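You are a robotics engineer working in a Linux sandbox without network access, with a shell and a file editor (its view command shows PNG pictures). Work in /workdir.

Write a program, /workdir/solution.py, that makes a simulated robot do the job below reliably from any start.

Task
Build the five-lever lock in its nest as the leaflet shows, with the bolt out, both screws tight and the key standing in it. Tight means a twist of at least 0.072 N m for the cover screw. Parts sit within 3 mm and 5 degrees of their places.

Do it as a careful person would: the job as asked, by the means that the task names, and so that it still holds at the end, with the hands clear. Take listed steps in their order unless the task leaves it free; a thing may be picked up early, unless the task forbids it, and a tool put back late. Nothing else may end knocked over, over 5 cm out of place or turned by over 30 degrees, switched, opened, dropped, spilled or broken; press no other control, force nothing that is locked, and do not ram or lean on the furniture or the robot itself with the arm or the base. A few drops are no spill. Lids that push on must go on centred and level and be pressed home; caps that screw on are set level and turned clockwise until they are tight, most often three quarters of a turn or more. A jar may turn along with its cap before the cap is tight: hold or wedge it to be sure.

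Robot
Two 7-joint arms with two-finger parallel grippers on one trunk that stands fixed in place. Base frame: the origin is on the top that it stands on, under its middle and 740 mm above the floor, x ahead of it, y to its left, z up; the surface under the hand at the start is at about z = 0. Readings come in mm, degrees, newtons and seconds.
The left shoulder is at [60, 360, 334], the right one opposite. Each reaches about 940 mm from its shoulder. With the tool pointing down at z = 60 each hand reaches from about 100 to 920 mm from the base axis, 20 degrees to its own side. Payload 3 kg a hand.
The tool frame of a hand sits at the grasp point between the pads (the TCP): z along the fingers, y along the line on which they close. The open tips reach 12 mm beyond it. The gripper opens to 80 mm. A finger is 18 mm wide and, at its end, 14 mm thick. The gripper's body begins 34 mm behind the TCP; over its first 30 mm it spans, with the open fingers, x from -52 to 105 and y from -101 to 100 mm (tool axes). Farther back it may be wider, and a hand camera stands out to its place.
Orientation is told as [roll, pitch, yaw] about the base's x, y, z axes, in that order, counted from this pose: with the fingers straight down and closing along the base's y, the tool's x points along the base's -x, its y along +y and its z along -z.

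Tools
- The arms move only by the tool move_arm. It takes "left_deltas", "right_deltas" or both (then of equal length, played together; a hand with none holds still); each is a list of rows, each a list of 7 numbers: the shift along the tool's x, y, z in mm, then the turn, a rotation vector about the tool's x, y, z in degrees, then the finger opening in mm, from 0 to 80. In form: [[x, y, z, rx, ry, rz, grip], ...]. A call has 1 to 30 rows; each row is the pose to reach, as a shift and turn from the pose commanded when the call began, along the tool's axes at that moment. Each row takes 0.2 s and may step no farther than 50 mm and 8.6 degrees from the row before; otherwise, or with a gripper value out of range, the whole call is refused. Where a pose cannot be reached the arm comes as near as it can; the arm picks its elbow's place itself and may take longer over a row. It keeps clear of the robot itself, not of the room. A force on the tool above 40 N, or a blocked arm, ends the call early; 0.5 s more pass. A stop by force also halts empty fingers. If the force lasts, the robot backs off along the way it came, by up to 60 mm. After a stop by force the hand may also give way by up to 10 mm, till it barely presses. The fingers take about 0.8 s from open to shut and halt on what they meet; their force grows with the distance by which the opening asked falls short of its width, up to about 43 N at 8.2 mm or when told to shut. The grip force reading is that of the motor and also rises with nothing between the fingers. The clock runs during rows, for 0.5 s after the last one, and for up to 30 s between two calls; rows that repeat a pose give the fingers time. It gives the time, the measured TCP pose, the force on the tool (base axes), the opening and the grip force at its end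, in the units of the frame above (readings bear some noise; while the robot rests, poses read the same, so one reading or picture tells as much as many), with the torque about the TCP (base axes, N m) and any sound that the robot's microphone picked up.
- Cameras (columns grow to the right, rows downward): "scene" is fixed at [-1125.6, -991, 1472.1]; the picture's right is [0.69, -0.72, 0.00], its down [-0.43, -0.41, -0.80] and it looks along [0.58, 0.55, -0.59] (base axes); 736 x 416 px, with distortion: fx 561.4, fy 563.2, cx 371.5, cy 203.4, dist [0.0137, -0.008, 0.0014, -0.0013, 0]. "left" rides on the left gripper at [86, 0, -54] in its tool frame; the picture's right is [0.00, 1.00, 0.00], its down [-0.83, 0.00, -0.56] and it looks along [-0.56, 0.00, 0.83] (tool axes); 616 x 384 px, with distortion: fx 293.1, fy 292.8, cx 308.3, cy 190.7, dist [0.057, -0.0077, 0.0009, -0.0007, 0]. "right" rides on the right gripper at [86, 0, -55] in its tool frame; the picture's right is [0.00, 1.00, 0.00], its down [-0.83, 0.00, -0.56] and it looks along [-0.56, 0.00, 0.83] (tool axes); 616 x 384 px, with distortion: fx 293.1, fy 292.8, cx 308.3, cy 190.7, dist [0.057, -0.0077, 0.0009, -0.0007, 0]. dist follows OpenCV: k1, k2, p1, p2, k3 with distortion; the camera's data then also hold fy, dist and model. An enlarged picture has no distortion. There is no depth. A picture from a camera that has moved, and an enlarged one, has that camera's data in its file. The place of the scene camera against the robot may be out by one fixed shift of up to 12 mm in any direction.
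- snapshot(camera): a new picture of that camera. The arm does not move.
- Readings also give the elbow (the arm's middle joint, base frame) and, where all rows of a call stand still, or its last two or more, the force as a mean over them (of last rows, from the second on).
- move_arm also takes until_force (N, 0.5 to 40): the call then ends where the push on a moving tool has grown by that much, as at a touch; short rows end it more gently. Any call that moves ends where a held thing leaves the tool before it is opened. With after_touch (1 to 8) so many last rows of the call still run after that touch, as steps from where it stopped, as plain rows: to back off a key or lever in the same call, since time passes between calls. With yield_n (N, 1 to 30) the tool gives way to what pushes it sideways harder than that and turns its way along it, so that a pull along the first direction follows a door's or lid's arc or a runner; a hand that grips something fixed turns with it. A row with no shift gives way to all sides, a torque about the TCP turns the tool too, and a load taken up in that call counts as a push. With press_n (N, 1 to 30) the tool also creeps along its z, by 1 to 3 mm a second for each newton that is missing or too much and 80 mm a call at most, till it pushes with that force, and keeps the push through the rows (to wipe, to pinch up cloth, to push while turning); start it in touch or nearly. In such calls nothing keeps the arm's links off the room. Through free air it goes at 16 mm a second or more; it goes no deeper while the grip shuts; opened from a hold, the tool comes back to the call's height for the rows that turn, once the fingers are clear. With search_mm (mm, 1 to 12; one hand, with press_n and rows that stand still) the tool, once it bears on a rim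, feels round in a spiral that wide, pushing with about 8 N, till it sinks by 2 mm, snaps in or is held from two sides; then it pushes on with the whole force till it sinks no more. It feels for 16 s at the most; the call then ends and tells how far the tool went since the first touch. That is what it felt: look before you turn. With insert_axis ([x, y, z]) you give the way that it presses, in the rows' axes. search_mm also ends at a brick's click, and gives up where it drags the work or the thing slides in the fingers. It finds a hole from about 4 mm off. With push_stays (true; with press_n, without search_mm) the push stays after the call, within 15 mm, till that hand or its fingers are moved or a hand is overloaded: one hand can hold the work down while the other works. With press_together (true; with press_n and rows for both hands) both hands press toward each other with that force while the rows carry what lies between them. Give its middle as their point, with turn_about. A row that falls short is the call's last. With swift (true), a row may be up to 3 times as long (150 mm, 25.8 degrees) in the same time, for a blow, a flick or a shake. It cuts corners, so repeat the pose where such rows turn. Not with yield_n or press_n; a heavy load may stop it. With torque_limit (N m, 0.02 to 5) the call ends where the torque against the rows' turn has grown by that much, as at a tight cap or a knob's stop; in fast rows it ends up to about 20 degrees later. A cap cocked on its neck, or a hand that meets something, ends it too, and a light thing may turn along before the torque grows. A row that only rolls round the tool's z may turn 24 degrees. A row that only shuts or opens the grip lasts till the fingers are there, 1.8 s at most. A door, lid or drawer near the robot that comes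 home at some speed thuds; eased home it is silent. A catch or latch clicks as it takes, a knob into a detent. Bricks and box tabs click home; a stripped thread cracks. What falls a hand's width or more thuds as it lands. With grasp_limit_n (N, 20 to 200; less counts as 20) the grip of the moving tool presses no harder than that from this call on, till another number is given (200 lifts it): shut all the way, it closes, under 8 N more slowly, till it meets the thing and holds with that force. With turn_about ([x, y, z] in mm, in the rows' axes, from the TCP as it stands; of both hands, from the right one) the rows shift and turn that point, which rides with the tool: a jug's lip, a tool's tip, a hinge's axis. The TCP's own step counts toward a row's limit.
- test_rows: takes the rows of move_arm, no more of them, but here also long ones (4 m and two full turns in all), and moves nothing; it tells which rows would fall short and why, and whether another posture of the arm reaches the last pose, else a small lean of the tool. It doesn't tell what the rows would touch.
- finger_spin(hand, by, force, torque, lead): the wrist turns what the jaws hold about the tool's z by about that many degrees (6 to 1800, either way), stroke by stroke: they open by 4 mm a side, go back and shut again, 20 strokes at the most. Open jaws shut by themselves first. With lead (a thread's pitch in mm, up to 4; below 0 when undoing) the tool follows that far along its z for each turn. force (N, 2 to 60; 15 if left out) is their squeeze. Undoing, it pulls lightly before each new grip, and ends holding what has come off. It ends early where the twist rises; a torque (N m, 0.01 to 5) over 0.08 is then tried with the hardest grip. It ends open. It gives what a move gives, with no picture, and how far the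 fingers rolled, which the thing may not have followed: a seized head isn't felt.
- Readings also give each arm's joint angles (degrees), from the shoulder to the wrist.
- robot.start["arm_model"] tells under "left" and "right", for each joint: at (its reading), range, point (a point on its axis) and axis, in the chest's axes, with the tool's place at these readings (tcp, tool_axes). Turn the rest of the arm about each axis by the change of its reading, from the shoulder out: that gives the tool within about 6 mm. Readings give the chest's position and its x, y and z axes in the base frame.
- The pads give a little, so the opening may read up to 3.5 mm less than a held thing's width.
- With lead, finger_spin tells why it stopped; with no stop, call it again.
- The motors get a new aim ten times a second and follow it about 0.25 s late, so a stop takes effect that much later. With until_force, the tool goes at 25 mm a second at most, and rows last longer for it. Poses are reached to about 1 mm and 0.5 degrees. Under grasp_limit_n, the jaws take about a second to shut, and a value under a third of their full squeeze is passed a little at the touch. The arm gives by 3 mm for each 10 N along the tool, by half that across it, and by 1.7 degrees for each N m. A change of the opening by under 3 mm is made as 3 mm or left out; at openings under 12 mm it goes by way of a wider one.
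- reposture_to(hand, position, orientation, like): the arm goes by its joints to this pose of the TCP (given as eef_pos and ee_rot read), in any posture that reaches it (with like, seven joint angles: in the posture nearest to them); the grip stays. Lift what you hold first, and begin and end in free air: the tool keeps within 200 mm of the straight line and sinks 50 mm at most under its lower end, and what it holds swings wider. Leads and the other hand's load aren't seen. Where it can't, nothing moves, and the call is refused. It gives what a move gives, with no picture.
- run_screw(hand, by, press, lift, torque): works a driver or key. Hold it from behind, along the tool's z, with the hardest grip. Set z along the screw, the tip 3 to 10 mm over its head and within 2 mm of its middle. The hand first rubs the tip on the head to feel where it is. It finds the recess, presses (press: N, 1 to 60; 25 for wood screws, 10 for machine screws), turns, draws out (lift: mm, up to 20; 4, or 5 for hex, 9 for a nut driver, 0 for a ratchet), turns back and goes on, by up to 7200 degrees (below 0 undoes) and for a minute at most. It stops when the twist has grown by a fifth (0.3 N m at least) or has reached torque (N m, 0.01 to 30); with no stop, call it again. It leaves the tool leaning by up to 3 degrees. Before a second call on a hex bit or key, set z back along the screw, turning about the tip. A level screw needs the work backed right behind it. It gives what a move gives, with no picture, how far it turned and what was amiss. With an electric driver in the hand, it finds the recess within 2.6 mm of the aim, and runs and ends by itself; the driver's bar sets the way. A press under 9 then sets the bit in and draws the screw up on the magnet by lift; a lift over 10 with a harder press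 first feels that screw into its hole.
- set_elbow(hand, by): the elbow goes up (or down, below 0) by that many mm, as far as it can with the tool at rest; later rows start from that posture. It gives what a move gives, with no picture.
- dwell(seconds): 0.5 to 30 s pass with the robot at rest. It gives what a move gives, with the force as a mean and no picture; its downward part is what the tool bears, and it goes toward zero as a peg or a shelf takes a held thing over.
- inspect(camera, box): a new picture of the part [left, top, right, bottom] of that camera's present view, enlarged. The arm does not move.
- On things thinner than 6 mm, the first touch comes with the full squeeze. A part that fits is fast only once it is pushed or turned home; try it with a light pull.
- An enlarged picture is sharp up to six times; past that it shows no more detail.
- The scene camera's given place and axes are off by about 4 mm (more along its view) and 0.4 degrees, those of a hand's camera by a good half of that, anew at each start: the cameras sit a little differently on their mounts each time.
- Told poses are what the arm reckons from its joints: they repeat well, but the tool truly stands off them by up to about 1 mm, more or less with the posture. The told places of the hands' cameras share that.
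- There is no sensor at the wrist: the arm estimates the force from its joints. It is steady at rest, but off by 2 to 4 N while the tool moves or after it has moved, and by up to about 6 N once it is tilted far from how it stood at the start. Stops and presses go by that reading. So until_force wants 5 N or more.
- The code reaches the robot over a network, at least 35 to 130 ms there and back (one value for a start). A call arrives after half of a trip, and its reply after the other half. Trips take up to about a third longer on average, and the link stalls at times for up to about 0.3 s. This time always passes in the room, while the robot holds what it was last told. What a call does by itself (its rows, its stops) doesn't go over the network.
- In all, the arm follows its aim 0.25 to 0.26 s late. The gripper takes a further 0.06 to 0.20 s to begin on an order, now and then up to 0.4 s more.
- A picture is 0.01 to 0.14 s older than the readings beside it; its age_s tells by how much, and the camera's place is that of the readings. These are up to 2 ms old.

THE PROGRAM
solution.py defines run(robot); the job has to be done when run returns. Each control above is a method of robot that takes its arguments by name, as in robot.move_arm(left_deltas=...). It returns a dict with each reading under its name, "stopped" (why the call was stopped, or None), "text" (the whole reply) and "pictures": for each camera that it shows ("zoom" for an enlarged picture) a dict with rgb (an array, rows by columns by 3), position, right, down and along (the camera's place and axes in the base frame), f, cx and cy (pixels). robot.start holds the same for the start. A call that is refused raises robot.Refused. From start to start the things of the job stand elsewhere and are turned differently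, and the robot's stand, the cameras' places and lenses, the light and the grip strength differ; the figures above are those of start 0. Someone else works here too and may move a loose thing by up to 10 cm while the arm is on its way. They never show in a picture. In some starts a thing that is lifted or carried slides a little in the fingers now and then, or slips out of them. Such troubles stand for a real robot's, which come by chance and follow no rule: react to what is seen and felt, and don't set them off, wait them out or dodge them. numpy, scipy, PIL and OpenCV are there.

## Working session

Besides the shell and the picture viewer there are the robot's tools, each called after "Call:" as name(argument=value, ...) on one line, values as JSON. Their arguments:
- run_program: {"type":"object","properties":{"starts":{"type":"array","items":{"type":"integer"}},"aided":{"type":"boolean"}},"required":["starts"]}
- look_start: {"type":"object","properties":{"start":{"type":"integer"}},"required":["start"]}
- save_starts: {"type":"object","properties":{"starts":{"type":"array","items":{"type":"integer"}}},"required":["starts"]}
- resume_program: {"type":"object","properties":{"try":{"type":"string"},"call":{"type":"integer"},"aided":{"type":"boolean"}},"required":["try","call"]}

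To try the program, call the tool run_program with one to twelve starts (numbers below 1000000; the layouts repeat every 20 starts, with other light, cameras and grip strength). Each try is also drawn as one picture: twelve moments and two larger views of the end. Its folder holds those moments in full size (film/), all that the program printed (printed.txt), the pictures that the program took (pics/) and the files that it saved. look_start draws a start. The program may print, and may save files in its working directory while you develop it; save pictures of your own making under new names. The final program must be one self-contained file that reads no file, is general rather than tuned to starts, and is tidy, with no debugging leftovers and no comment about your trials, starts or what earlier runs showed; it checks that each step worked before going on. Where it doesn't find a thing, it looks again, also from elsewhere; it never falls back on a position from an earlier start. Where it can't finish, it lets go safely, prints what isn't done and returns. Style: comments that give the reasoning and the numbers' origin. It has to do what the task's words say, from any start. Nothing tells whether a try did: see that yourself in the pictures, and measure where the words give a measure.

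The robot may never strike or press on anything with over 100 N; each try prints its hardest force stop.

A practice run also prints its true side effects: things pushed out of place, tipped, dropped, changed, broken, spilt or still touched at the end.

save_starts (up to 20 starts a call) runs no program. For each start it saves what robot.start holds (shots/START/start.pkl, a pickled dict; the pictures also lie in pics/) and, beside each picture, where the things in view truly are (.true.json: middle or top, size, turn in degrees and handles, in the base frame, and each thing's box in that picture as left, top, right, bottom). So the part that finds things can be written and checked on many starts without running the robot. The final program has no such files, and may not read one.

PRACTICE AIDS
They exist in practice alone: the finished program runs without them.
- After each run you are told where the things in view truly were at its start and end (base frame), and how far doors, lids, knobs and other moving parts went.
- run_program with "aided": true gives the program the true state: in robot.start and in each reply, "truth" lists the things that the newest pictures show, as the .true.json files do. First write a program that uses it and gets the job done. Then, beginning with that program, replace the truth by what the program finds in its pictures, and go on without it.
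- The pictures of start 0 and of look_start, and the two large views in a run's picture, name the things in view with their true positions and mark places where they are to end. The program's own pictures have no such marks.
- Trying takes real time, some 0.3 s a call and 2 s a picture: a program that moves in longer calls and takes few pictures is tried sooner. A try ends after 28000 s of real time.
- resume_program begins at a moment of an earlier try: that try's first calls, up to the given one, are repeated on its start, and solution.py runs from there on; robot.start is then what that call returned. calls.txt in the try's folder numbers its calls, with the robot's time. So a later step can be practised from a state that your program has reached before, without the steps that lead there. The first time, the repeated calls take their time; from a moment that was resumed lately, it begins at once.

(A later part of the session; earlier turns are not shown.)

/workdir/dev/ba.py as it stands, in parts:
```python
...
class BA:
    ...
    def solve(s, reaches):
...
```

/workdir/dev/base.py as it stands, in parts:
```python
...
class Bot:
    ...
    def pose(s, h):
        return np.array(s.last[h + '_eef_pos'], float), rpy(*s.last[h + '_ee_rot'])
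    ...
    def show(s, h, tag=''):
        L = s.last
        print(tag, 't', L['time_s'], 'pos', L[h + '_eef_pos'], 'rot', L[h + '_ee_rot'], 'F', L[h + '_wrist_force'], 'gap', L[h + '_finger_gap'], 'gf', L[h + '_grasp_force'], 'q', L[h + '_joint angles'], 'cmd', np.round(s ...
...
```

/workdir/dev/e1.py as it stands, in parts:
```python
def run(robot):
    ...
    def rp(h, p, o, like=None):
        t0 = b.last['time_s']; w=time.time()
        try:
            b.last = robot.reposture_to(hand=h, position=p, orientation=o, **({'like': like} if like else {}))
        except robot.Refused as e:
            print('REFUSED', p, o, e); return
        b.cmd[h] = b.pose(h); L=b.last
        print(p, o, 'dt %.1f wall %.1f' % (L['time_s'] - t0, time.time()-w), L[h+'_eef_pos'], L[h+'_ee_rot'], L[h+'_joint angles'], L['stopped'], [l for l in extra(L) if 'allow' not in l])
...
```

```bash
mkdir -p /workdir/src && cd /workdir && cat > src/10_geom.py <<'EOF'
import math

import cv2
import numpy as np
from scipy.ndimage import gaussian_filter1d
from scipy.spatial.transform import Rotation


# ----------------------------------------------------------------------------------------------
# Poses: 4 x 4 matrices in mm; angles in degrees
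# ----------------------------------------------------------------------------------------------

def frame(place=(0, 0, 0), axes=None):
    T = np.eye(4)
    T[:3, 3] = place
    if axes is not None:
        T[:3, :3] = axes
    return T


def shift(x=0.0, y=0.0, z=0.0):
    return frame((x, y, z))


def turn(rx=0.0, ry=0.0, rz=0.0):
    return frame(axes=Rotation.from_rotvec([rx, ry, rz], degrees=True).as_matrix())


def inv(T):
    return frame(-T[:3, :3].T @ T[:3, 3], T[:3, :3].T)


def apply(T, points):
    return np.asarray(points, float) @ T[:3, :3].T + T[:3, 3]


def to_six(T):
    return np.r_[T[:3, 3], Rotation.from_matrix(T[:3, :3]).as_rotvec(degrees=True)]


def from_six(v):
    return shift(*v[:3]) @ turn(*v[3:])


def apart(A, B):
    """Distance (mm) and angle (degrees) between two poses."""
    v = to_six(inv(A) @ B)
    return np.linalg.norm(v[:3]), np.linalg.norm(v[3:])


def between(A, B, share):
    return A @ from_six(share * to_six(inv(A) @ B))


def raised(T, dz):
    return shift(z=dz) @ T


def heading(T):
    return math.degrees(math.atan2(T[1, 0], T[0, 0]))


def lean(T):
    """Angle between a frame's z and the vertical."""
    return math.degrees(math.acos(np.clip(T[2, 2], -1, 1)))


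def level(T):
    return frame(T[:3, 3]) @ turn(rz=heading(T))


DOWN = turn(ry=180)  # the tool with its fingers straight down, closing along y


def tool_pose(place, roll=0.0, pitch=0.0, yaw=0.0):
    return frame(place) @ turn(rz=yaw) @ turn(ry=pitch) @ turn(rx=roll) @ DOWN


EOF
cat > src/20_shapes.py <<'EOF'
# ----------------------------------------------------------------------------------------------
# Edge models.  All sizes were measured in enlarged hand-camera pictures, to about 0.1 mm.
# ----------------------------------------------------------------------------------------------

def arc(cx, cy, r, start=0, end=360, n=24):
    a = np.radians(np.linspace(start, end, n + 1))
    if end - start == 360:
        a = a[:-1]
    return list(zip(cx + r * np.cos(a), cy + r * np.sin(a)))


def box(x0, x1, y0, y1, r=0.0, n=1):
    if not r:
        return [(x1, y1), (x0, y1), (x0, y0), (x1, y0)]
    return (arc(x1 - r, y1 - r, r, 0, 90, n) + arc(x0 + r, y1 - r, r, 90, 180, n)
            + arc(x0 + r, y0 + r, r, 180, 270, n) + arc(x1 - r, y0 + r, r, 270, 360, n))


def keyhole(cx, cy, r, half, length):
    """A circle with a slot toward -y; the outline starts and ends at the slot's far end."""
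    a = math.degrees(math.asin(half / r))
    return [(cx + half, cy - length)] + arc(cx, cy, r, a - 90, 270 - a, 14) + [(cx - half, cy - length)]


class Solid:
    """An outline with holes, drawn out from z0 to z1 of its own frame.  It hides what is behind it."""

    def __init__(self, outline, holes, z0, z1, pose):
        self.back = inv(pose)
        self.lo = np.r_[np.min(outline, 0) - 1, z0]
        self.hi = np.r_[np.max(outline, 0) + 1, z1]
        mask = np.zeros(np.ceil((self.hi - self.lo)[1::-1] * 10).astype(int) + 2, np.uint8)
        for points, value in [(outline, 1)] + [(hole, 0) for hole in holes]:
            cv2.fillPoly(mask, [np.round((np.array(points) - self.lo[:2]) * 10).astype(np.int32)], value)
        self.depth = cv2.distanceTransform(mask, cv2.DIST_L2, 3) / 10 - 0.1  # mm inside the outline

    def hides(self, points, eye, inset):
        """Whether the sight line from each point to the eye runs deeper than inset through this."""
        P = apply(self.back, points)
        ray = apply(self.back, eye) - P
        length = np.linalg.norm(ray, axis=1)
        ray /= length[:, None]
        ray[np.abs(ray) < 1e-6] = 1e-6
        ta, tb = (self.lo + [0, 0, inset] - P) / ray, (self.hi - [0, 0, inset] - P) / ray
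        t0 = np.maximum(np.minimum(ta, tb).max(1), 0.3)
        t1 = np.minimum(np.maximum(ta, tb).min(1), length)
        hidden = t1 > t0
        t = t0[hidden, None] + (t1 - t0)[hidden, None] * np.linspace(0, 1, 40)
        cell = np.round((P[hidden, None, :2] + t[..., None] * ray[hidden, None, :2] - self.lo[:2]) * 10).astype(int)
        hidden[hidden] = (self.depth[cell[..., 1], cell[..., 0]] > inset).any(1)
        return hidden


class Shape:
    """Points along the edges of a thing, about step mm apart, and the solids that it is made of."""

    def __init__(self, step):
        self.step = step
        self.points, self.along = np.zeros((0, 3)), np.zeros((0, 3))
        self.faces = np.zeros((0, 2, 3))  # set on round surfaces, which show an edge only in outline
        self.solids = []
        self.pose = np.eye(4)  # frame in which the next pieces are given

    def line(self, a, b, faces=((0, 0, 0), (0, 0, 0))):
        a, b = apply(self.pose, [a, b])
        length = np.linalg.norm(b - a)
        if length > 0.05:
            n = max(1, round(length / self.step))
            self.points = np.r_[self.points, a + (np.arange(n)[:, None] + 0.5) / n * (b - a)]
            self.along = np.r_[self.along, [(b - a) / length] * n]
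            self.faces = np.r_[self.faces, [np.array(faces) @ self.pose[:3, :3].T] * n]

    def loop(self, outline, z, closed=True):
        for a, b in zip(outline, outline[1:] + outline[:1] * closed):
            self.line((*a, z), (*b, z))

    def solid(self, outline, z0, z1, holes=()):
        self.solids.append(Solid(outline, holes, z0, z1, self.pose))

    def prism(self, outline, z0, z1, holes=(), foot=True):
        self.solid(outline, z0, z1, holes)
        for points in (outline, *holes):
            self.loop(points, z1)
            if foot:
                self.loop(points, z0)
            side = np.roll(points, -1, 0) - np.array(points)
            normals = np.c_[side[:, 1], -side[:, 0], 0 * side[:, 0]] / np.linalg.norm(side, axis=1)[:, None]
            for p, before, after in zip(points, np.roll(normals, 1, 0), normals):
                smooth = before @ after > 0.6
                self.line((*p, z0), (*p, z1), (before * smooth, after * smooth))

    def lathe(self, profile, rings, n=24):
        """A turned body from (radius, z) pairs; rings lists the pairs that show as circles."""
        for (r0, z0), (r1, z1) in zip(profile, profile[1:]):
            self.solid(arc(0, 0, min(r0, r1)), z0, z1)
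            for a in np.arange(n) * 2 * np.pi / n:
                faces = [((z1 - z0) * np.cos(b), (z1 - z0) * np.sin(b), r0 - r1) for b in (a - np.pi / n, a + np.pi / n)]
                self.line((r0 * np.cos(a), r0 * np.sin(a), z0), (r1 * np.cos(a), r1 * np.sin(a), z1), faces)
        for i in rings:
            self.loop(arc(0, 0, profile[i][0], n=n), profile[i][1])

    def hides(self, points, eye, inset):
        hidden = np.zeros(len(points), bool)
        for solid in self.solids:
            hidden |= solid.hides(points, eye, inset)
        return hidden


# The case's frame: origin on the bench under its middle, x from the bolt's opening toward the
# pivot, y away from the keyhole.
FLOOR, RIM, BOSS_TOP = 11.0, 32.4, 30.0
PIVOT = (34.0, 12.0)
KEYHOLE = (1.0, -19.0)
BOSSES = ((47.0, 31.0), (-47.0, -31.0))


def case_shape(inside):
    s = Shape(1.5)
    outer = box(-58, 58, -42, 42, 3, 3)
    inner = [(-58, 25.6), (-55, 25.6), (-55, 39), (55, 39), (55, -39), (-55, -39), (-55, -1.6), (-58, -1.6)]
    s.prism(outer[:8] + inner + outer[8:], FLOOR, RIM, foot=False)
    if inside:
        s.loop(inner, FLOOR, closed=False)
        for x, y in BOSSES:
            s.prism(arc(x, y, 5), FLOOR, BOSS_TOP - 0.5, foot=False)
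            s.loop(arc(x, y, 2.35), BOSS_TOP - 0.5)
        s.prism(arc(*PIVOT, 3.5), FLOOR, 26.5, foot=False)
        s.loop(arc(*PIVOT, 1.65), 29.75)
        s.prism(keyhole(*KEYHOLE, 10.65, 7.95, 11) + keyhole(*KEYHOLE, 8.05, 5.1, 11)[::-1], FLOOR, 13.9, foot=False)
    return s


def bolt_shape():
    s = Shape(1.0)
    s.prism(box(-57, -21.7, -13, 13, 0.8), 0, 18)
    s.prism(box(-21.7, 56.9, -11, 11), 0, 2.9, [arc(49.3, 0, 4.1, -90, 90, 4) + arc(36.4, 0, 4.1, 90, 270, 4)])
    s.prism(box(2.2, 6.2, -2, 2), 2.9, 15.2)  # the stump
    s.loop(box(3.2, 5.2, -1, 1), 17.9)
    return s


def lever_shape(belly, gate):
    """Origin in the pivot hole.  The five differ in the belly's depth and the gate's place."""
    s = Shape(0.9)
    outline = ([(-54, 12), (-54, -12), (-40, -12), (-35.8, -12 - belly), (-27.8, -12 - belly), (-20.3, -12)]
               + arc(0, 0, 8, -72, 72, 6) + [(-20.1, 12)])
    window = [(-48.6, 5.9), (-48.6, -5.9), (-41.3, -5.9), (-41.3, gate - 2.25), (-35.6, gate - 2.25), (-35.6, -5.9),
              (-28.4, -5.9), (-28.4, 5.9), (-35.6, 5.9), (-35.6, gate + 2.25), (-41.3, gate + 2.25), (-41.3, 5.9)]
    s.prism(outline, 0, 2, [window, arc(0, 0, 4.15, n=8)], foot=False)
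    s.loop(arc(*DOT, 7), 2)
    for side in (-1, 1):  # the spring
        s.loop([(x + 0.38 * side, y + 0.5 * side) for x, y in ((1.1, 7.6), (-8.2, 16.1), (-22.6, 25.1))], 1.7, False)
    return s


def curtain_shape():
    s = Shape(0.6)
    s.prism(keyhole(0, 0, 7.5, 4.6, 11.4) + keyhole(0, 0, 3.4, 2.1, 11.4)[::-1], 0, 18.5)
    return s


def cover_shape():
    s = Shape(1.0)
    x, y = KEYHOLE
    s.prism(box(-54.55, 54.55, -38.6, 38.6, 1.5), 0, 2.4, [arc(*b, 3.0, n=8) for b in BOSSES], foot=False)
    s.prism(arc(x, y, 8.4, 0, 180, 8) + arc(x, y - 8.1, 8.4, 180, 360, 8), 2.4, 14.3, [keyhole(x, y, 3.42, 2.05, 11.7)])
    s.loop(box(-40.2, 4.0, 11.95, 24.1), 2.4)  # the label
    return s


def screw_shape():
    """An M5 x 12 pan head screw; origin under the head, z from the tip toward the head."""
    s = Shape(0.5)
    s.lathe([(1.75, -12), (2.45, -10.8), (2.45, 0)], [0])
    s.lathe([(4.6, 0), (4.6, 3.0), (3.4, 4.2)], [0, 1, 2])
    return s


def key_shape():
    """Origin at the tip, z up the shaft, the bit toward -y as in the keyhole."""
    s = Shape(0.7)
    s.lathe([(3.0, 0), (3.0, 50.5)], [0])
    s.pose = shift(z=63) @ turn(ry=90)
    s.prism(arc(0, 0, 13), -2, 2, [arc(0, 0, 6.5)])
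    return s


def finger_shape(side):
    """One finger in the tool's frame with the jaws shut: the pad's sharp edges and the whole as a screen."""
    s = Shape(0.5)
    for a, b in (((8.96, 9.47, -4.7), (8.87, 9.53, 8.4)), ((8.82, 14.47, -4.8), (8.62, 14.45, 8.3)),
                 ((8.95, 8.8, -5.70), (8.75, 1.0, -5.57)), ((-8.75, 0.9, -5.58), (-8.82, 7.9, -5.74)),
                 ((6.91, 1.0, 10.97), (7.02, 8.9, 11.10))):
        s.line(np.multiply(a, (1, side, 1)), np.multiply(b, (1, side, 1)))
    s.pose = frame(axes=[[0, 0, 1], [1, 0, 0], [0, 1, 0]])
    outline = [(-0.4, 12), (15, 12), (15, -5), (40, -36), (22, -36), (8, -6.2), (-0.4, -6.2)]
    s.solid([(side * y, z) for y, z in outline], -9.5, 9.5)
    return s


DOT = (-16.4, 0.0)
OPEN_CASE, CLOSED_CASE = case_shape(True), case_shape(False)
BOLT, CURTAIN, COVER, SCREW, KEY = bolt_shape(), curtain_shape(), cover_shape(), screw_shape(), key_shape()
FINGERS = {side: finger_shape(side) for side in (-1, 1)}
# In the leaflet's order, steps 3 to 7, lowest first.
LEVERS = {'red': lever_shape(1.15, -2.9), 'green': lever_shape(4.7, 3.05), 'white': lever_shape(2.35, -1.45),
          'blue': lever_shape(0.0, 1.55), 'black': lever_shape(3.55, 0.05)}


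EOF
cat > src/30_vision.py <<'EOF'
# ----------------------------------------------------------------------------------------------
# Seeing: fit an edge model to pictures
# ----------------------------------------------------------------------------------------------

def told_camera(picture):
    axes = np.array([picture['right'], picture['down'], picture['along']], float).T
    return frame(picture['position'], Rotation.from_matrix(axes).as_matrix())


class View:
    """An undistorted picture with the pose of its camera (eye) and the things that block its sight."""

    def __init__(self, picture, eye, screens=()):
        self.rgb = picture['rgb']
        self.image = cv2.GaussianBlur(self.rgb.astype(np.float32), (0, 0), 0.6)
        self.eye, self.screens = eye, list(screens)
        self.focal, self.centre = picture['f'], np.array([picture['cx'], picture['cy']], float)
        self.size = np.array(self.rgb.shape[1::-1])

    def project(self, points):
        Q = apply(inv(self.eye), points)
        return self.centre + self.focal * Q[..., :2] / np.maximum(Q[..., 2:], 1)

    def inside(self, pixels, margin=3):
        return (pixels > margin).all(-1) & (pixels < self.size - 1 - margin).all(-1)

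    def colours(self, pixels):
        pixels = pixels.astype(np.float32)
        return cv2.remap(self.image, pixels[..., 0], pixels[..., 1], cv2.INTER_LINEAR, borderMode=cv2.BORDER_REPLICATE)

    def scale(self, points):
        """Pixels per mm at these points."""
        return self.focal / np.linalg.norm(points - self.eye[:3, 3], axis=-1)

    def screened(self, points, screens=()):
        hidden = np.zeros(len(points), bool)
        for shape, T in [*self.screens, *screens]:
            hidden |= shape.hides(apply(inv(T), points), apply(inv(T), self.eye[:3, 3]), -0.05)
        return hidden

    def visible(self, shape, T, screens=()):
        """Indices of the edge points that should show."""
        eye = apply(inv(T), self.eye[:3, 3])
        sight = eye - shape.points
        sight /= np.linalg.norm(sight, axis=1)[:, None]
        in_outline = np.einsum('nij,nj->ni', shape.faces, sight).prod(1) <= 0
        end_on = np.abs((shape.along * sight).sum(1)) > 0.97
        k = np.flatnonzero(in_outline & ~end_on & self.inside(self.project(apply(T, shape.points))))
        k = k[~shape.hides(shape.points[k], eye, 0.15)]
        return k[~self.screened(apply(T, shape.points[k]), screens)]

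    def tangents(self, shape, T, k):
        pixels = self.project(apply(T, shape.points[k]))
        step = self.project(apply(T, shape.points[k] + 0.1 * shape.along[k])) - pixels
        return pixels, step / np.linalg.norm(step, axis=1)[:, None]

    def edges(self, shape, T, k, reach):
        """The best picture edge within reach mm across each point: its pixel, normal and a weight of 0 to 1."""
        pixels, tangent = self.tangents(shape, T, k)
        normal = np.c_[-tangent[:, 1], tangent[:, 0]]
        scale = np.median(self.scale(apply(T, shape.points[k])))
        r = max(reach * scale, 1.5)
        s = np.arange(-int(r + 5), int(r + 5) + 1)
        across = pixels[:, None] + s[None, :, None] * normal[:, None]
        spread = 0.3 * min(shape.step * scale, 10)
        profile = np.mean([self.colours(across + a * spread * tangent[:, None]) for a in (-1, -0.5, 0, 0.5, 1)], 0)
        slope = np.linalg.norm(gaussian_filter1d(profile, 0.9, axis=1, order=1), axis=2)
        peak = (slope > np.roll(slope, 1, 1)) & (slope >= np.roll(slope, -1, 1)) & (np.abs(s) <= r)
        # Near edges count for more, and strong ones only a little more, so that highlights don't win.
        j = (peak * np.minimum(slope, 3 + 0.25 * slope) * np.exp(-(s / r) ** 2)).argmax(1)
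        i = np.arange(len(k))
        a, b, c = slope[i, j - 1], slope[i, j], slope[i, (j + 1) % len(s)]
        offset = s[j] + np.clip(0.5 * (a - c) / np.minimum(a - 2 * b + c, -1e-6), -0.5, 0.5)
        grain = max(0.5, 1.5 * np.percentile(slope, 30))
        weight = peak[i, j] * np.clip((b - grain) / (2 * grain), 0, 1)
        return pixels + offset[:, None] * normal, normal, weight

    def agreement(self, shape, T, screens=()):
        """For each point that should show, how well an edge of its direction lies there (0 to 1)."""
        k = self.visible(shape, T, screens)
        if len(k) < 5:
            return np.zeros(0)
        pixels, tangent = self.tangents(shape, T, k)
        found, normal, weight = self.edges(shape, T, k, 0.35)
        across = np.linalg.norm(self.colours((found + normal)[None]) - self.colours((found - normal)[None]), axis=2)[0]
        along = np.linalg.norm(self.colours((found + tangent)[None]) - self.colours((found - tangent)[None]), axis=2)[0]
        return weight * (across > 1.5 * along)


class Fit:
    """A pose found in pictures, with the share of the expected edges that were there."""

    def __init__(self, pose, views, shape, screens=()):
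        agree = np.concatenate([view.agreement(shape, pose, screens) for view in views])
        self.pose, self.count = pose, len(agree)
        self.quality = agree.sum() / (len(agree) + 10)


def refine(views, shape, guess, spread, reaches=(2.0, 1.2, 0.8, 0.5, 0.35, 0.3), screens=(), about=None):
    """Move the guess till the shape's edges lie on those of the pictures.

    spread tells how far it is likely to be off (mm and degrees), along and about the axes of the
    frame `about`; by default those of the base, at the shape's origin.
    """
    about = frame(guess[:3, 3]) if about is None else about
    rest = inv(about) @ guess
    prior = np.diag(1 / np.square(np.asarray(spread, float)))
    x = np.zeros(6)
    for reach in reaches:
        T = about @ from_six(x) @ rest
        nudged = [about @ from_six(x + 0.01 * e) @ rest for e in np.eye(6)]
        H, g = prior.copy(), -prior @ x
        for view in views:
            k = view.visible(shape, T, screens)
            if len(k) < 5:
                continue
            found, normal, weight = view.edges(shape, T, k, reach)
            scale = view.scale(apply(T, shape.points[k]))
            misses = [((view.project(apply(U, shape.points[k])) - found) * normal).sum(1) / scale for U in [T] + nudged]
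            J = (np.array(misses[1:]) - misses[0]).T / 0.01
            # Neighbouring points share their errors, so each counts as good to 0.3 mm only.
            weight = weight / (1 + (misses[0] / (0.5 * reach)) ** 2) ** 2 / 0.3 ** 2
            H += J.T @ (weight[:, None] * J)
            g -= J.T @ (weight * misses[0])
        x += np.linalg.solve(H, g)
    return Fit(about @ from_six(x) @ rest, views, shape, screens)


def search(view, shape, guesses, radius, keep=4, screens=(), cell=0.5):
    """Slide each guessed pose up to radius mm across the picture; return the best (score, pixel shift, guess).

    The score compares edge directions only, so it depends on neither light nor colour.
    """
    zoom = min(1.0, 1 / (cell * view.scale(guesses[0][:3, 3])))
    image = cv2.GaussianBlur(cv2.resize(view.image, None, fx=zoom, fy=zoom, interpolation=cv2.INTER_AREA), (0, 0), 0.7)
    gx, gy = cv2.Sobel(image, -1, 1, 0) / 8, cv2.Sobel(image, -1, 0, 1) / 8
    energy = (gx * gx + gy * gy).sum(2)
    field = ((gx * gx - gy * gy).sum(2) + 2j * (gx * gy).sum(2)) / (energy + 6 + 4 * np.median(energy))
    r = int(math.ceil(radius * view.scale(guesses[0][:3, 3]) * zoom))
    field = cv2.GaussianBlur(np.dstack([field.real, field.imag]).astype(np.float32), (0, 0), 0.8)
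    field = np.pad(field, ((r + 1, r + 1), (r + 1, r + 1), (0, 0)))
    windows = np.lib.stride_tricks.sliding_window_view(field, (2 * r + 1, 2 * r + 1), (0, 1))
    results = []
    for T in guesses:
        k = view.visible(shape, T, screens)
        if len(k) < 12:
            continue
        k = k[::1 + len(k) // 160]
        pixels, t = view.tangents(shape, T, k)
        u, v = np.round((pixels + 0.5) * zoom + 0.5).astype(int).T
        wanted = -np.c_[t[:, 0] ** 2 - t[:, 1] ** 2, 2 * t[:, 0] * t[:, 1]].astype(np.float32)
        score = np.tensordot(wanted, windows[v, u], 2) / (len(k) + 10)
        dv, du = np.unravel_index(score.argmax(), score.shape)
        results.append((score[dv, du], (np.array([du, dv]) - r) / zoom, T))
    return sorted(results, key=lambda result: -result[0])[:keep]


def slid(view, T, pixels, normal=(0, 0, 1)):
    """The pose T, slid in the plane with that normal till it shows shifted by so many pixels."""
    eye = view.eye[:3, 3]
    ray = view.eye[:3, :3] @ np.r_[(view.project(T[:3, 3]) + pixels - view.centre) / view.focal, 1]
    return frame(eye + ray * ((T[:3, 3] - eye) @ normal) / (ray @ normal), T[:3, :3])


ON_BENCH = (3, 3, 0.7, 0.25, 0.25, 5)  # the arm's own error leaves the bench's height and tilt a little open


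def find_lying(view, shape, guesses, radius, spread=ON_BENCH, screens=(), keep=4):
    """The best fit of a thing that rests near one of the guessed poses."""
    fits = [refine([view], shape, slid(view, T, pixels), spread, screens=screens)
            for _, pixels, T in search(view, shape, guesses, radius, keep, screens)]
    return max(fits, key=lambda fit: fit.quality, default=None)


def spun(T, angles):
    return [frame(T[:3, 3]) @ turn(rz=a) @ frame(axes=T[:3, :3]) for a in angles]


EOF
cat > src/50_hand.py <<'EOF'
# ----------------------------------------------------------------------------------------------
# One hand: moving, gripping and looking
# ----------------------------------------------------------------------------------------------

class Trouble(Exception):
    """A step did not work."""


class Hand:
    def __init__(self, robot, side):
        self.robot, self.side = robot, side
        self.read(robot.start)
        self.aim = self.pose  # the commanded pose, which rows count from
        self.opening = 80.0
        self.told_mount = inv(self.pose) @ told_camera(robot.start['pictures'][side])
        self.mount = self.told_mount
        picture = robot.start['pictures'][side]
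        self.focal, self.centre = picture['f'], np.array([picture['cx'], picture['cy']])
        self.picture_size = np.array(picture['rgb'].shape[1::-1])

    def read(self, reply):
        self.reply = reply
        self.pose = tool_pose(reply[self.side + '_eef_pos'], *reply[self.side + '_ee_rot'])
        self.gap = reply[self.side + '_finger_gap']
        self.joints = np.array(reply[self.side + '_joint angles'], float)
        self.force = np.array(reply[self.side + '_wrist_force'], float)

    def rows(self, poses, opening):
        return [[float(v) for v in (*to_six(inv(self.aim) @ T), opening)] for T in poses]

    def play(self, poses, opening=None, **options):
        """Run rows through these poses, 20 a call so that no call turns the tool by 180 degrees."""
        if opening is not None:
            self.opening = float(np.clip(opening, 0, 80))
        for i in range(0, len(poses), 20):
            part = poses[i:i + 20]
            self.read(self.robot.move_arm(**{self.side + '_deltas': self.rows(part, self.opening)}, **options))
            self.aim = part[-1]
            off, angle = apart(self.aim, self.pose)
            if self.reply['stopped'] or off > 8 or angle > 3:
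                self.aim = self.pose
                return False
        return True

    def move(self, *targets, opening=None, pace=40.0, rest=0, **options):
        """Go through the targets in straight lines, pace mm a row."""
        poses, last = [], self.aim
        for T in targets:
            distance, angle = apart(last, T)
            n = max(1, math.ceil(distance / pace), math.ceil(angle / 8))
            poses += [between(last, T, (i + 1) / n) for i in range(n)]
            last = T
        return self.play(poses + [last] * rest, opening, **options)

    def grip(self, opening, **options):
        self.play([self.aim] * 3, opening, **options)

    def settle(self, T, within=0.3, tries=5, pace=10.0):
        """Go to T and work off what the joints' friction leaves (about 0.5 mm a move)."""
        self.move(T, pace=pace)
        for _ in range(tries):
            miss = T[:3, 3] - self.pose[:3, 3]
            if np.hypot(*miss[:2]) <= within and abs(miss[2]) <= 0.6:
                break
            self.move(shift(*(0.7 * miss)) @ self.aim)

    def fingers(self, tool):
        return [(FINGERS[side], tool @ shift(y=side * self.gap / 2)) for side in (-1, 1)]

    def look(self, points=None, margin=5.0, window=None):
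        """An enlarged picture that holds these points with so many mm round them."""
        if window is None:
            Q = apply(inv(self.pose @ self.mount), points)
            depth = np.maximum(Q[:, 2:], 20)
            pixels, pad = self.centre + self.focal * Q[:, :2] / depth, self.focal * margin / depth
            window = (pixels - pad).min(0), (pixels + pad).max(0)
        lo, hi = np.clip(window[0], 0, self.picture_size), np.clip(window[1], 0, self.picture_size)
        size = self.picture_size * np.clip(((hi - lo) / self.picture_size).max(), 1 / 6, 1)
        lo = np.clip((lo + hi - size) / 2, 0, self.picture_size - size)
        reply = self.robot.inspect(camera=self.side, box=[int(v) for v in (*lo, *(lo + size))])
        picture = reply['pictures']['zoom']
        tool = told_camera(picture) @ inv(self.told_mount)
        view = View(picture, tool @ self.mount, self.fingers(tool))
        view.tool = tool
        return view

    def calibrate(self):
        """Find where the camera truly sits from its view of the pads, wide open and nearly shut."""
        views = []
        for opening, sides in ((16, (0,)), (80, (-1, 1))):
            self.play([self.aim] * 6, opening)
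            for side in sides:
                middle = self.pose @ shift(2, side * (opening / 2 + 6), 3)
                view = self.look([middle[:3, 3]], 19)
                view.eye, view.screens = self.mount, []
                views.append((view, self.gap))
        # The gap differs between the pictures, so each finger's camera is shifted instead of the finger.
        pads = Shape(0.5)
        pads.points = np.concatenate([FINGERS[side].points + [0, side * views[0][1] / 2, 0] for side in (-1, 1)])
        pads.along = np.concatenate([FINGERS[side].along for side in (-1, 1)])
        pads.faces = np.concatenate([FINGERS[side].faces for side in (-1, 1)])
        _, pixels, T = search(views[0][0], pads, [np.eye(4)], 9, cell=0.3)[0]
        guess = slid(views[0][0], T, pixels, self.mount[:3, 2])
        self.views, self.pads, self.guess = views, pads, guess


EOF
cd dev; cat > t3.py <<'EOF'
import pickle, time
t=time.time()
exec(''.join(open(f'../src/{n}.py').read() for n in ('10_geom','20_shapes','30_vision')))
print(time.time()-t, len(OPEN_CASE.points), len(BOLT.points), len(COVER.points), len(SCREW.points))
EOF
python3 t3.py
```

```text
0.5283174514770508 2152 1018 1180 984
```

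```bash
cd /workdir; ls; ls src dev runs; wc -l src/*.py; cat src/10_geom.py src/20_shapes.py
```

```text
dev
pics
runs
shots
solution.py
src
start0
dev:
ba.py
ba2.py
ba3.py
ba_case.py
base.py
case_g.pkl
e1.py
mont.py
rect.py
t1.py
t2.py
t3.py
vis.py

runs:
002_start1
003_start1
004_start1
005_start3
006_start1
007_start3
008_start3

src:
10_geom.py
20_shapes.py
30_vision.py
50_hand.py
   78 src/10_geom.py
  209 src/20_shapes.py
  178 src/30_vision.py
  106 src/50_hand.py
  571 total
import math

import cv2
import numpy as np
from scipy.ndimage import gaussian_filter1d
from scipy.spatial.transform import Rotation


# ----------------------------------------------------------------------------------------------
# Poses: 4 x 4 matrices in mm; angles in degrees
# ----------------------------------------------------------------------------------------------

def frame(place=(0, 0, 0), axes=None):
    T = np.eye(4)
    T[:3, 3] = place
    if axes is not None:
        T[:3, :3] = axes
    return T


def shift(x=0.0, y=0.0, z=0.0):
    return frame((x, y, z))


def turn(rx=0.0, ry=0.0, rz=0.0):
    return frame(axes=Rotation.from_rotvec([rx, ry, rz], degrees=True).as_matrix())


def inv(T):
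    return frame(-T[:3, :3].T @ T[:3, 3], T[:3, :3].T)


def apply(T, points):
    return np.asarray(points, float) @ T[:3, :3].T + T[:3, 3]


def to_six(T):
    return np.r_[T[:3, 3], Rotation.from_matrix(T[:3, :3]).as_rotvec(degrees=True)]


def from_six(v):
    return shift(*v[:3]) @ turn(*v[3:])


def apart(A, B):
    """Distance (mm) and angle (degrees) between two poses."""
    v = to_six(inv(A) @ B)
    return np.linalg.norm(v[:3]), np.linalg.norm(v[3:])


def between(A, B, share):
    return A @ from_six(share * to_six(inv(A) @ B))


def raised(T, dz):
    return shift(z=dz) @ T


def heading(T):
    return math.degrees(math.atan2(T[1, 0], T[0, 0]))


def lean(T):
    """Angle between a frame's z and the vertical."""
    return math.degrees(math.acos(np.clip(T[2, 2], -1, 1)))


def level(T):
    return frame(T[:3, 3]) @ turn(rz=heading(T))


DOWN = turn(ry=180)  # the tool with its fingers straight down, closing along y


def tool_pose(place, roll=0.0, pitch=0.0, yaw=0.0):
    return frame(place) @ turn(rz=yaw) @ turn(ry=pitch) @ turn(rx=roll) @ DOWN


# ----------------------------------------------------------------------------------------------
# Edge models.  All sizes were measured in enlarged hand-camera pictures, to about 0.1 mm.
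# ----------------------------------------------------------------------------------------------

def arc(cx, cy, r, start=0, end=360, n=24):
    a = np.radians(np.linspace(start, end, n + 1))
    if end - start == 360:
        a = a[:-1]
    return list(zip(cx + r * np.cos(a), cy + r * np.sin(a)))


def box(x0, x1, y0, y1, r=0.0, n=1):
    if not r:
        return [(x1, y1), (x0, y1), (x0, y0), (x1, y0)]
    return (arc(x1 - r, y1 - r, r, 0, 90, n) + arc(x0 + r, y1 - r, r, 90, 180, n)
            + arc(x0 + r, y0 + r, r, 180, 270, n) + arc(x1 - r, y0 + r, r, 270, 360, n))


def keyhole(cx, cy, r, half, length):
    """A circle with a slot toward -y; the outline starts and ends at the slot's far end."""
    a = math.degrees(math.asin(half / r))
    return [(cx + half, cy - length)] + arc(cx, cy, r, a - 90, 270 - a, 14) + [(cx - half, cy - length)]


class Solid:
    """An outline with holes, drawn out from z0 to z1 of its own frame.  It hides what is behind it."""

    def __init__(self, outline, holes, z0, z1, pose):
        self.back = inv(pose)
        self.lo = np.r_[np.min(outline, 0) - 1, z0]
        self.hi = np.r_[np.max(outline, 0) + 1, z1]
        mask = np.zeros(np.ceil((self.hi - self.lo)[1::-1] * 10).astype(int) + 2, np.uint8)
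        for points, value in [(outline, 1)] + [(hole, 0) for hole in holes]:
            cv2.fillPoly(mask, [np.round((np.array(points) - self.lo[:2]) * 10).astype(np.int32)], value)
        self.depth = cv2.distanceTransform(mask, cv2.DIST_L2, 3) / 10 - 0.1  # mm inside the outline

    def hides(self, points, eye, inset):
        """Whether the sight line from each point to the eye runs deeper than inset through this."""
        P = apply(self.back, points)
        ray = apply(self.back, eye) - P
        length = np.linalg.norm(ray, axis=1)
        ray /= length[:, None]
        ray[np.abs(ray) < 1e-6] = 1e-6
        ta, tb = (self.lo + [0, 0, inset] - P) / ray, (self.hi - [0, 0, inset] - P) / ray
        t0 = np.maximum(np.minimum(ta, tb).max(1), 0.3)
        t1 = np.minimum(np.maximum(ta, tb).min(1), length)
        hidden = t1 > t0
        t = t0[hidden, None] + (t1 - t0)[hidden, None] * np.linspace(0, 1, 40)
        cell = np.round((P[hidden, None, :2] + t[..., None] * ray[hidden, None, :2] - self.lo[:2]) * 10).astype(int)
        hidden[hidden] = (self.depth[cell[..., 1], cell[..., 0]] > inset).any(1)
        return hidden


class Shape:
    """Points along the edges of a thing, about step mm apart, and the solids that it is made of."""

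    def __init__(self, step):
        self.step = step
        self.points, self.along = np.zeros((0, 3)), np.zeros((0, 3))
        self.faces = np.zeros((0, 2, 3))  # set on round surfaces, which show an edge only in outline
        self.solids = []
        self.pose = np.eye(4)  # frame in which the next pieces are given

    def line(self, a, b, faces=((0, 0, 0), (0, 0, 0))):
        a, b = apply(self.pose, [a, b])
        length = np.linalg.norm(b - a)
        if length > 0.05:
            n = max(1, round(length / self.step))
            self.points = np.r_[self.points, a + (np.arange(n)[:, None] + 0.5) / n * (b - a)]
            self.along = np.r_[self.along, [(b - a) / length] * n]
            self.faces = np.r_[self.faces, [np.array(faces) @ self.pose[:3, :3].T] * n]

    def loop(self, outline, z, closed=True):
        for a, b in zip(outline, outline[1:] + outline[:1] * closed):
            self.line((*a, z), (*b, z))

    def solid(self, outline, z0, z1, holes=()):
        self.solids.append(Solid(outline, holes, z0, z1, self.pose))

    def prism(self, outline, z0, z1, holes=(), foot=True):
        self.solid(outline, z0, z1, holes)
        for points in (outline, *holes):
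            self.loop(points, z1)
            if foot:
                self.loop(points, z0)
            side = np.roll(points, -1, 0) - np.array(points)
            normals = np.c_[side[:, 1], -side[:, 0], 0 * side[:, 0]] / np.linalg.norm(side, axis=1)[:, None]
            for p, before, after in zip(points, np.roll(normals, 1, 0), normals):
                smooth = before @ after > 0.6
                self.line((*p, z0), (*p, z1), (before * smooth, after * smooth))

    def lathe(self, profile, rings, n=24):
        """A turned body from (radius, z) pairs; rings lists the pairs that show as circles."""
        for (r0, z0), (r1, z1) in zip(profile, profile[1:]):
            self.solid(arc(0, 0, min(r0, r1)), z0, z1)
            for a in np.arange(n) * 2 * np.pi / n:
                faces = [((z1 - z0) * np.cos(b), (z1 - z0) * np.sin(b), r0 - r1) for b in (a - np.pi / n, a + np.pi / n)]
                self.line((r0 * np.cos(a), r0 * np.sin(a), z0), (r1 * np.cos(a), r1 * np.sin(a), z1), faces)
        for i in rings:
            self.loop(arc(0, 0, profile[i][0], n=n), profile[i][1])

    def hides(self, points, eye, inset):
        hidden = np.zeros(len(points), bool)
        for solid in self.solids:
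            hidden |= solid.hides(points, eye, inset)
        return hidden


# The case's frame: origin on the bench under its middle, x from the bolt's opening toward the
# pivot, y away from the keyhole.
FLOOR, RIM, BOSS_TOP = 11.0, 32.4, 30.0
PIVOT = (34.0, 12.0)
KEYHOLE = (1.0, -19.0)
BOSSES = ((47.0, 31.0), (-47.0, -31.0))


def case_shape(inside):
    s = Shape(1.5)
    outer = box(-58, 58, -42, 42, 3, 3)
    inner = [(-58, 25.6), (-55, 25.6), (-55, 39), (55, 39), (55, -39), (-55, -39), (-55, -1.6), (-58, -1.6)]
    s.prism(outer[:8] + inner + outer[8:], FLOOR, RIM, foot=False)
    if inside:
        s.loop(inner, FLOOR, closed=False)
        for x, y in BOSSES:
            s.prism(arc(x, y, 5), FLOOR, BOSS_TOP - 0.5, foot=False)
            s.loop(arc(x, y, 2.35), BOSS_TOP - 0.5)
        s.prism(arc(*PIVOT, 3.5), FLOOR, 26.5, foot=False)
        s.loop(arc(*PIVOT, 1.65), 29.75)
        s.prism(keyhole(*KEYHOLE, 10.65, 7.95, 11) + keyhole(*KEYHOLE, 8.05, 5.1, 11)[::-1], FLOOR, 13.9, foot=False)
    return s


def bolt_shape():
    s = Shape(1.0)
    s.prism(box(-57, -21.7, -13, 13, 0.8), 0, 18)
    s.prism(box(-21.7, 56.9, -11, 11), 0, 2.9, [arc(49.3, 0, 4.1, -90, 90, 4) + arc(36.4, 0, 4.1, 90, 270, 4)])
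    s.prism(box(2.2, 6.2, -2, 2), 2.9, 15.2)  # the stump
    s.loop(box(3.2, 5.2, -1, 1), 17.9)
    return s


def lever_shape(belly, gate):
    """Origin in the pivot hole.  The five differ in the belly's depth and the gate's place."""
    s = Shape(0.9)
    outline = ([(-54, 12), (-54, -12), (-40, -12), (-35.8, -12 - belly), (-27.8, -12 - belly), (-20.3, -12)]
               + arc(0, 0, 8, -72, 72, 6) + [(-20.1, 12)])
    window = [(-48.6, 5.9), (-48.6, -5.9), (-41.3, -5.9), (-41.3, gate - 2.25), (-35.6, gate - 2.25), (-35.6, -5.9),
              (-28.4, -5.9), (-28.4, 5.9), (-35.6, 5.9), (-35.6, gate + 2.25), (-41.3, gate + 2.25), (-41.3, 5.9)]
    s.prism(outline, 0, 2, [window, arc(0, 0, 4.15, n=8)], foot=False)
    s.loop(arc(*DOT, 7), 2)
    for side in (-1, 1):  # the spring
        s.loop([(x + 0.38 * side, y + 0.5 * side) for x, y in ((1.1, 7.6), (-8.2, 16.1), (-22.6, 25.1))], 1.7, False)
    return s


def curtain_shape():
    s = Shape(0.6)
    s.prism(keyhole(0, 0, 7.5, 4.6, 11.4) + keyhole(0, 0, 3.4, 2.1, 11.4)[::-1], 0, 18.5)
    return s


def cover_shape():
    s = Shape(1.0)
    x, y = KEYHOLE
    s.prism(box(-54.55, 54.55, -38.6, 38.6, 1.5), 0, 2.4, [arc(*b, 3.0, n=8) for b in BOSSES], foot=False)
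    s.prism(arc(x, y, 8.4, 0, 180, 8) + arc(x, y - 8.1, 8.4, 180, 360, 8), 2.4, 14.3, [keyhole(x, y, 3.42, 2.05, 11.7)])
    s.loop(box(-40.2, 4.0, 11.95, 24.1), 2.4)  # the label
    return s


def screw_shape():
    """An M5 x 12 pan head screw; origin under the head, z from the tip toward the head."""
    s = Shape(0.5)
    s.lathe([(1.75, -12), (2.45, -10.8), (2.45, 0)], [0])
    s.lathe([(4.6, 0), (4.6, 3.0), (3.4, 4.2)], [0, 1, 2])
    return s


def key_shape():
    """Origin at the tip, z up the shaft, the bit toward -y as in the keyhole."""
    s = Shape(0.7)
    s.lathe([(3.0, 0), (3.0, 50.5)], [0])
    s.pose = shift(z=63) @ turn(ry=90)
    s.prism(arc(0, 0, 13), -2, 2, [arc(0, 0, 6.5)])
    return s


def finger_shape(side):
    """One finger in the tool's frame with the jaws shut: the pad's sharp edges and the whole as a screen."""
    s = Shape(0.5)
    for a, b in (((8.96, 9.47, -4.7), (8.87, 9.53, 8.4)), ((8.82, 14.47, -4.8), (8.62, 14.45, 8.3)),
                 ((8.95, 8.8, -5.70), (8.75, 1.0, -5.57)), ((-8.75, 0.9, -5.58), (-8.82, 7.9, -5.74)),
                 ((6.91, 1.0, 10.97), (7.02, 8.9, 11.10))):
        s.line(np.multiply(a, (1, side, 1)), np.multiply(b, (1, side, 1)))
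    s.pose = frame(axes=[[0, 0, 1], [1, 0, 0], [0, 1, 0]])
    outline = [(-0.4, 12), (15, 12), (15, -5), (40, -36), (22, -36), (8, -6.2), (-0.4, -6.2)]
    s.solid([(side * y, z) for y, z in outline], -9.5, 9.5)
    return s


DOT = (-16.4, 0.0)
OPEN_CASE, CLOSED_CASE = case_shape(True), case_shape(False)
BOLT, CURTAIN, COVER, SCREW, KEY = bolt_shape(), curtain_shape(), cover_shape(), screw_shape(), key_shape()
FINGERS = {side: finger_shape(side) for side in (-1, 1)}
# In the leaflet's order, steps 3 to 7, lowest first.
LEVERS = {'red': lever_shape(1.15, -2.9), 'green': lever_shape(4.7, 3.05), 'white': lever_shape(2.35, -1.45),
          'blue': lever_shape(0.0, 1.55), 'black': lever_shape(3.55, 0.05)}
```

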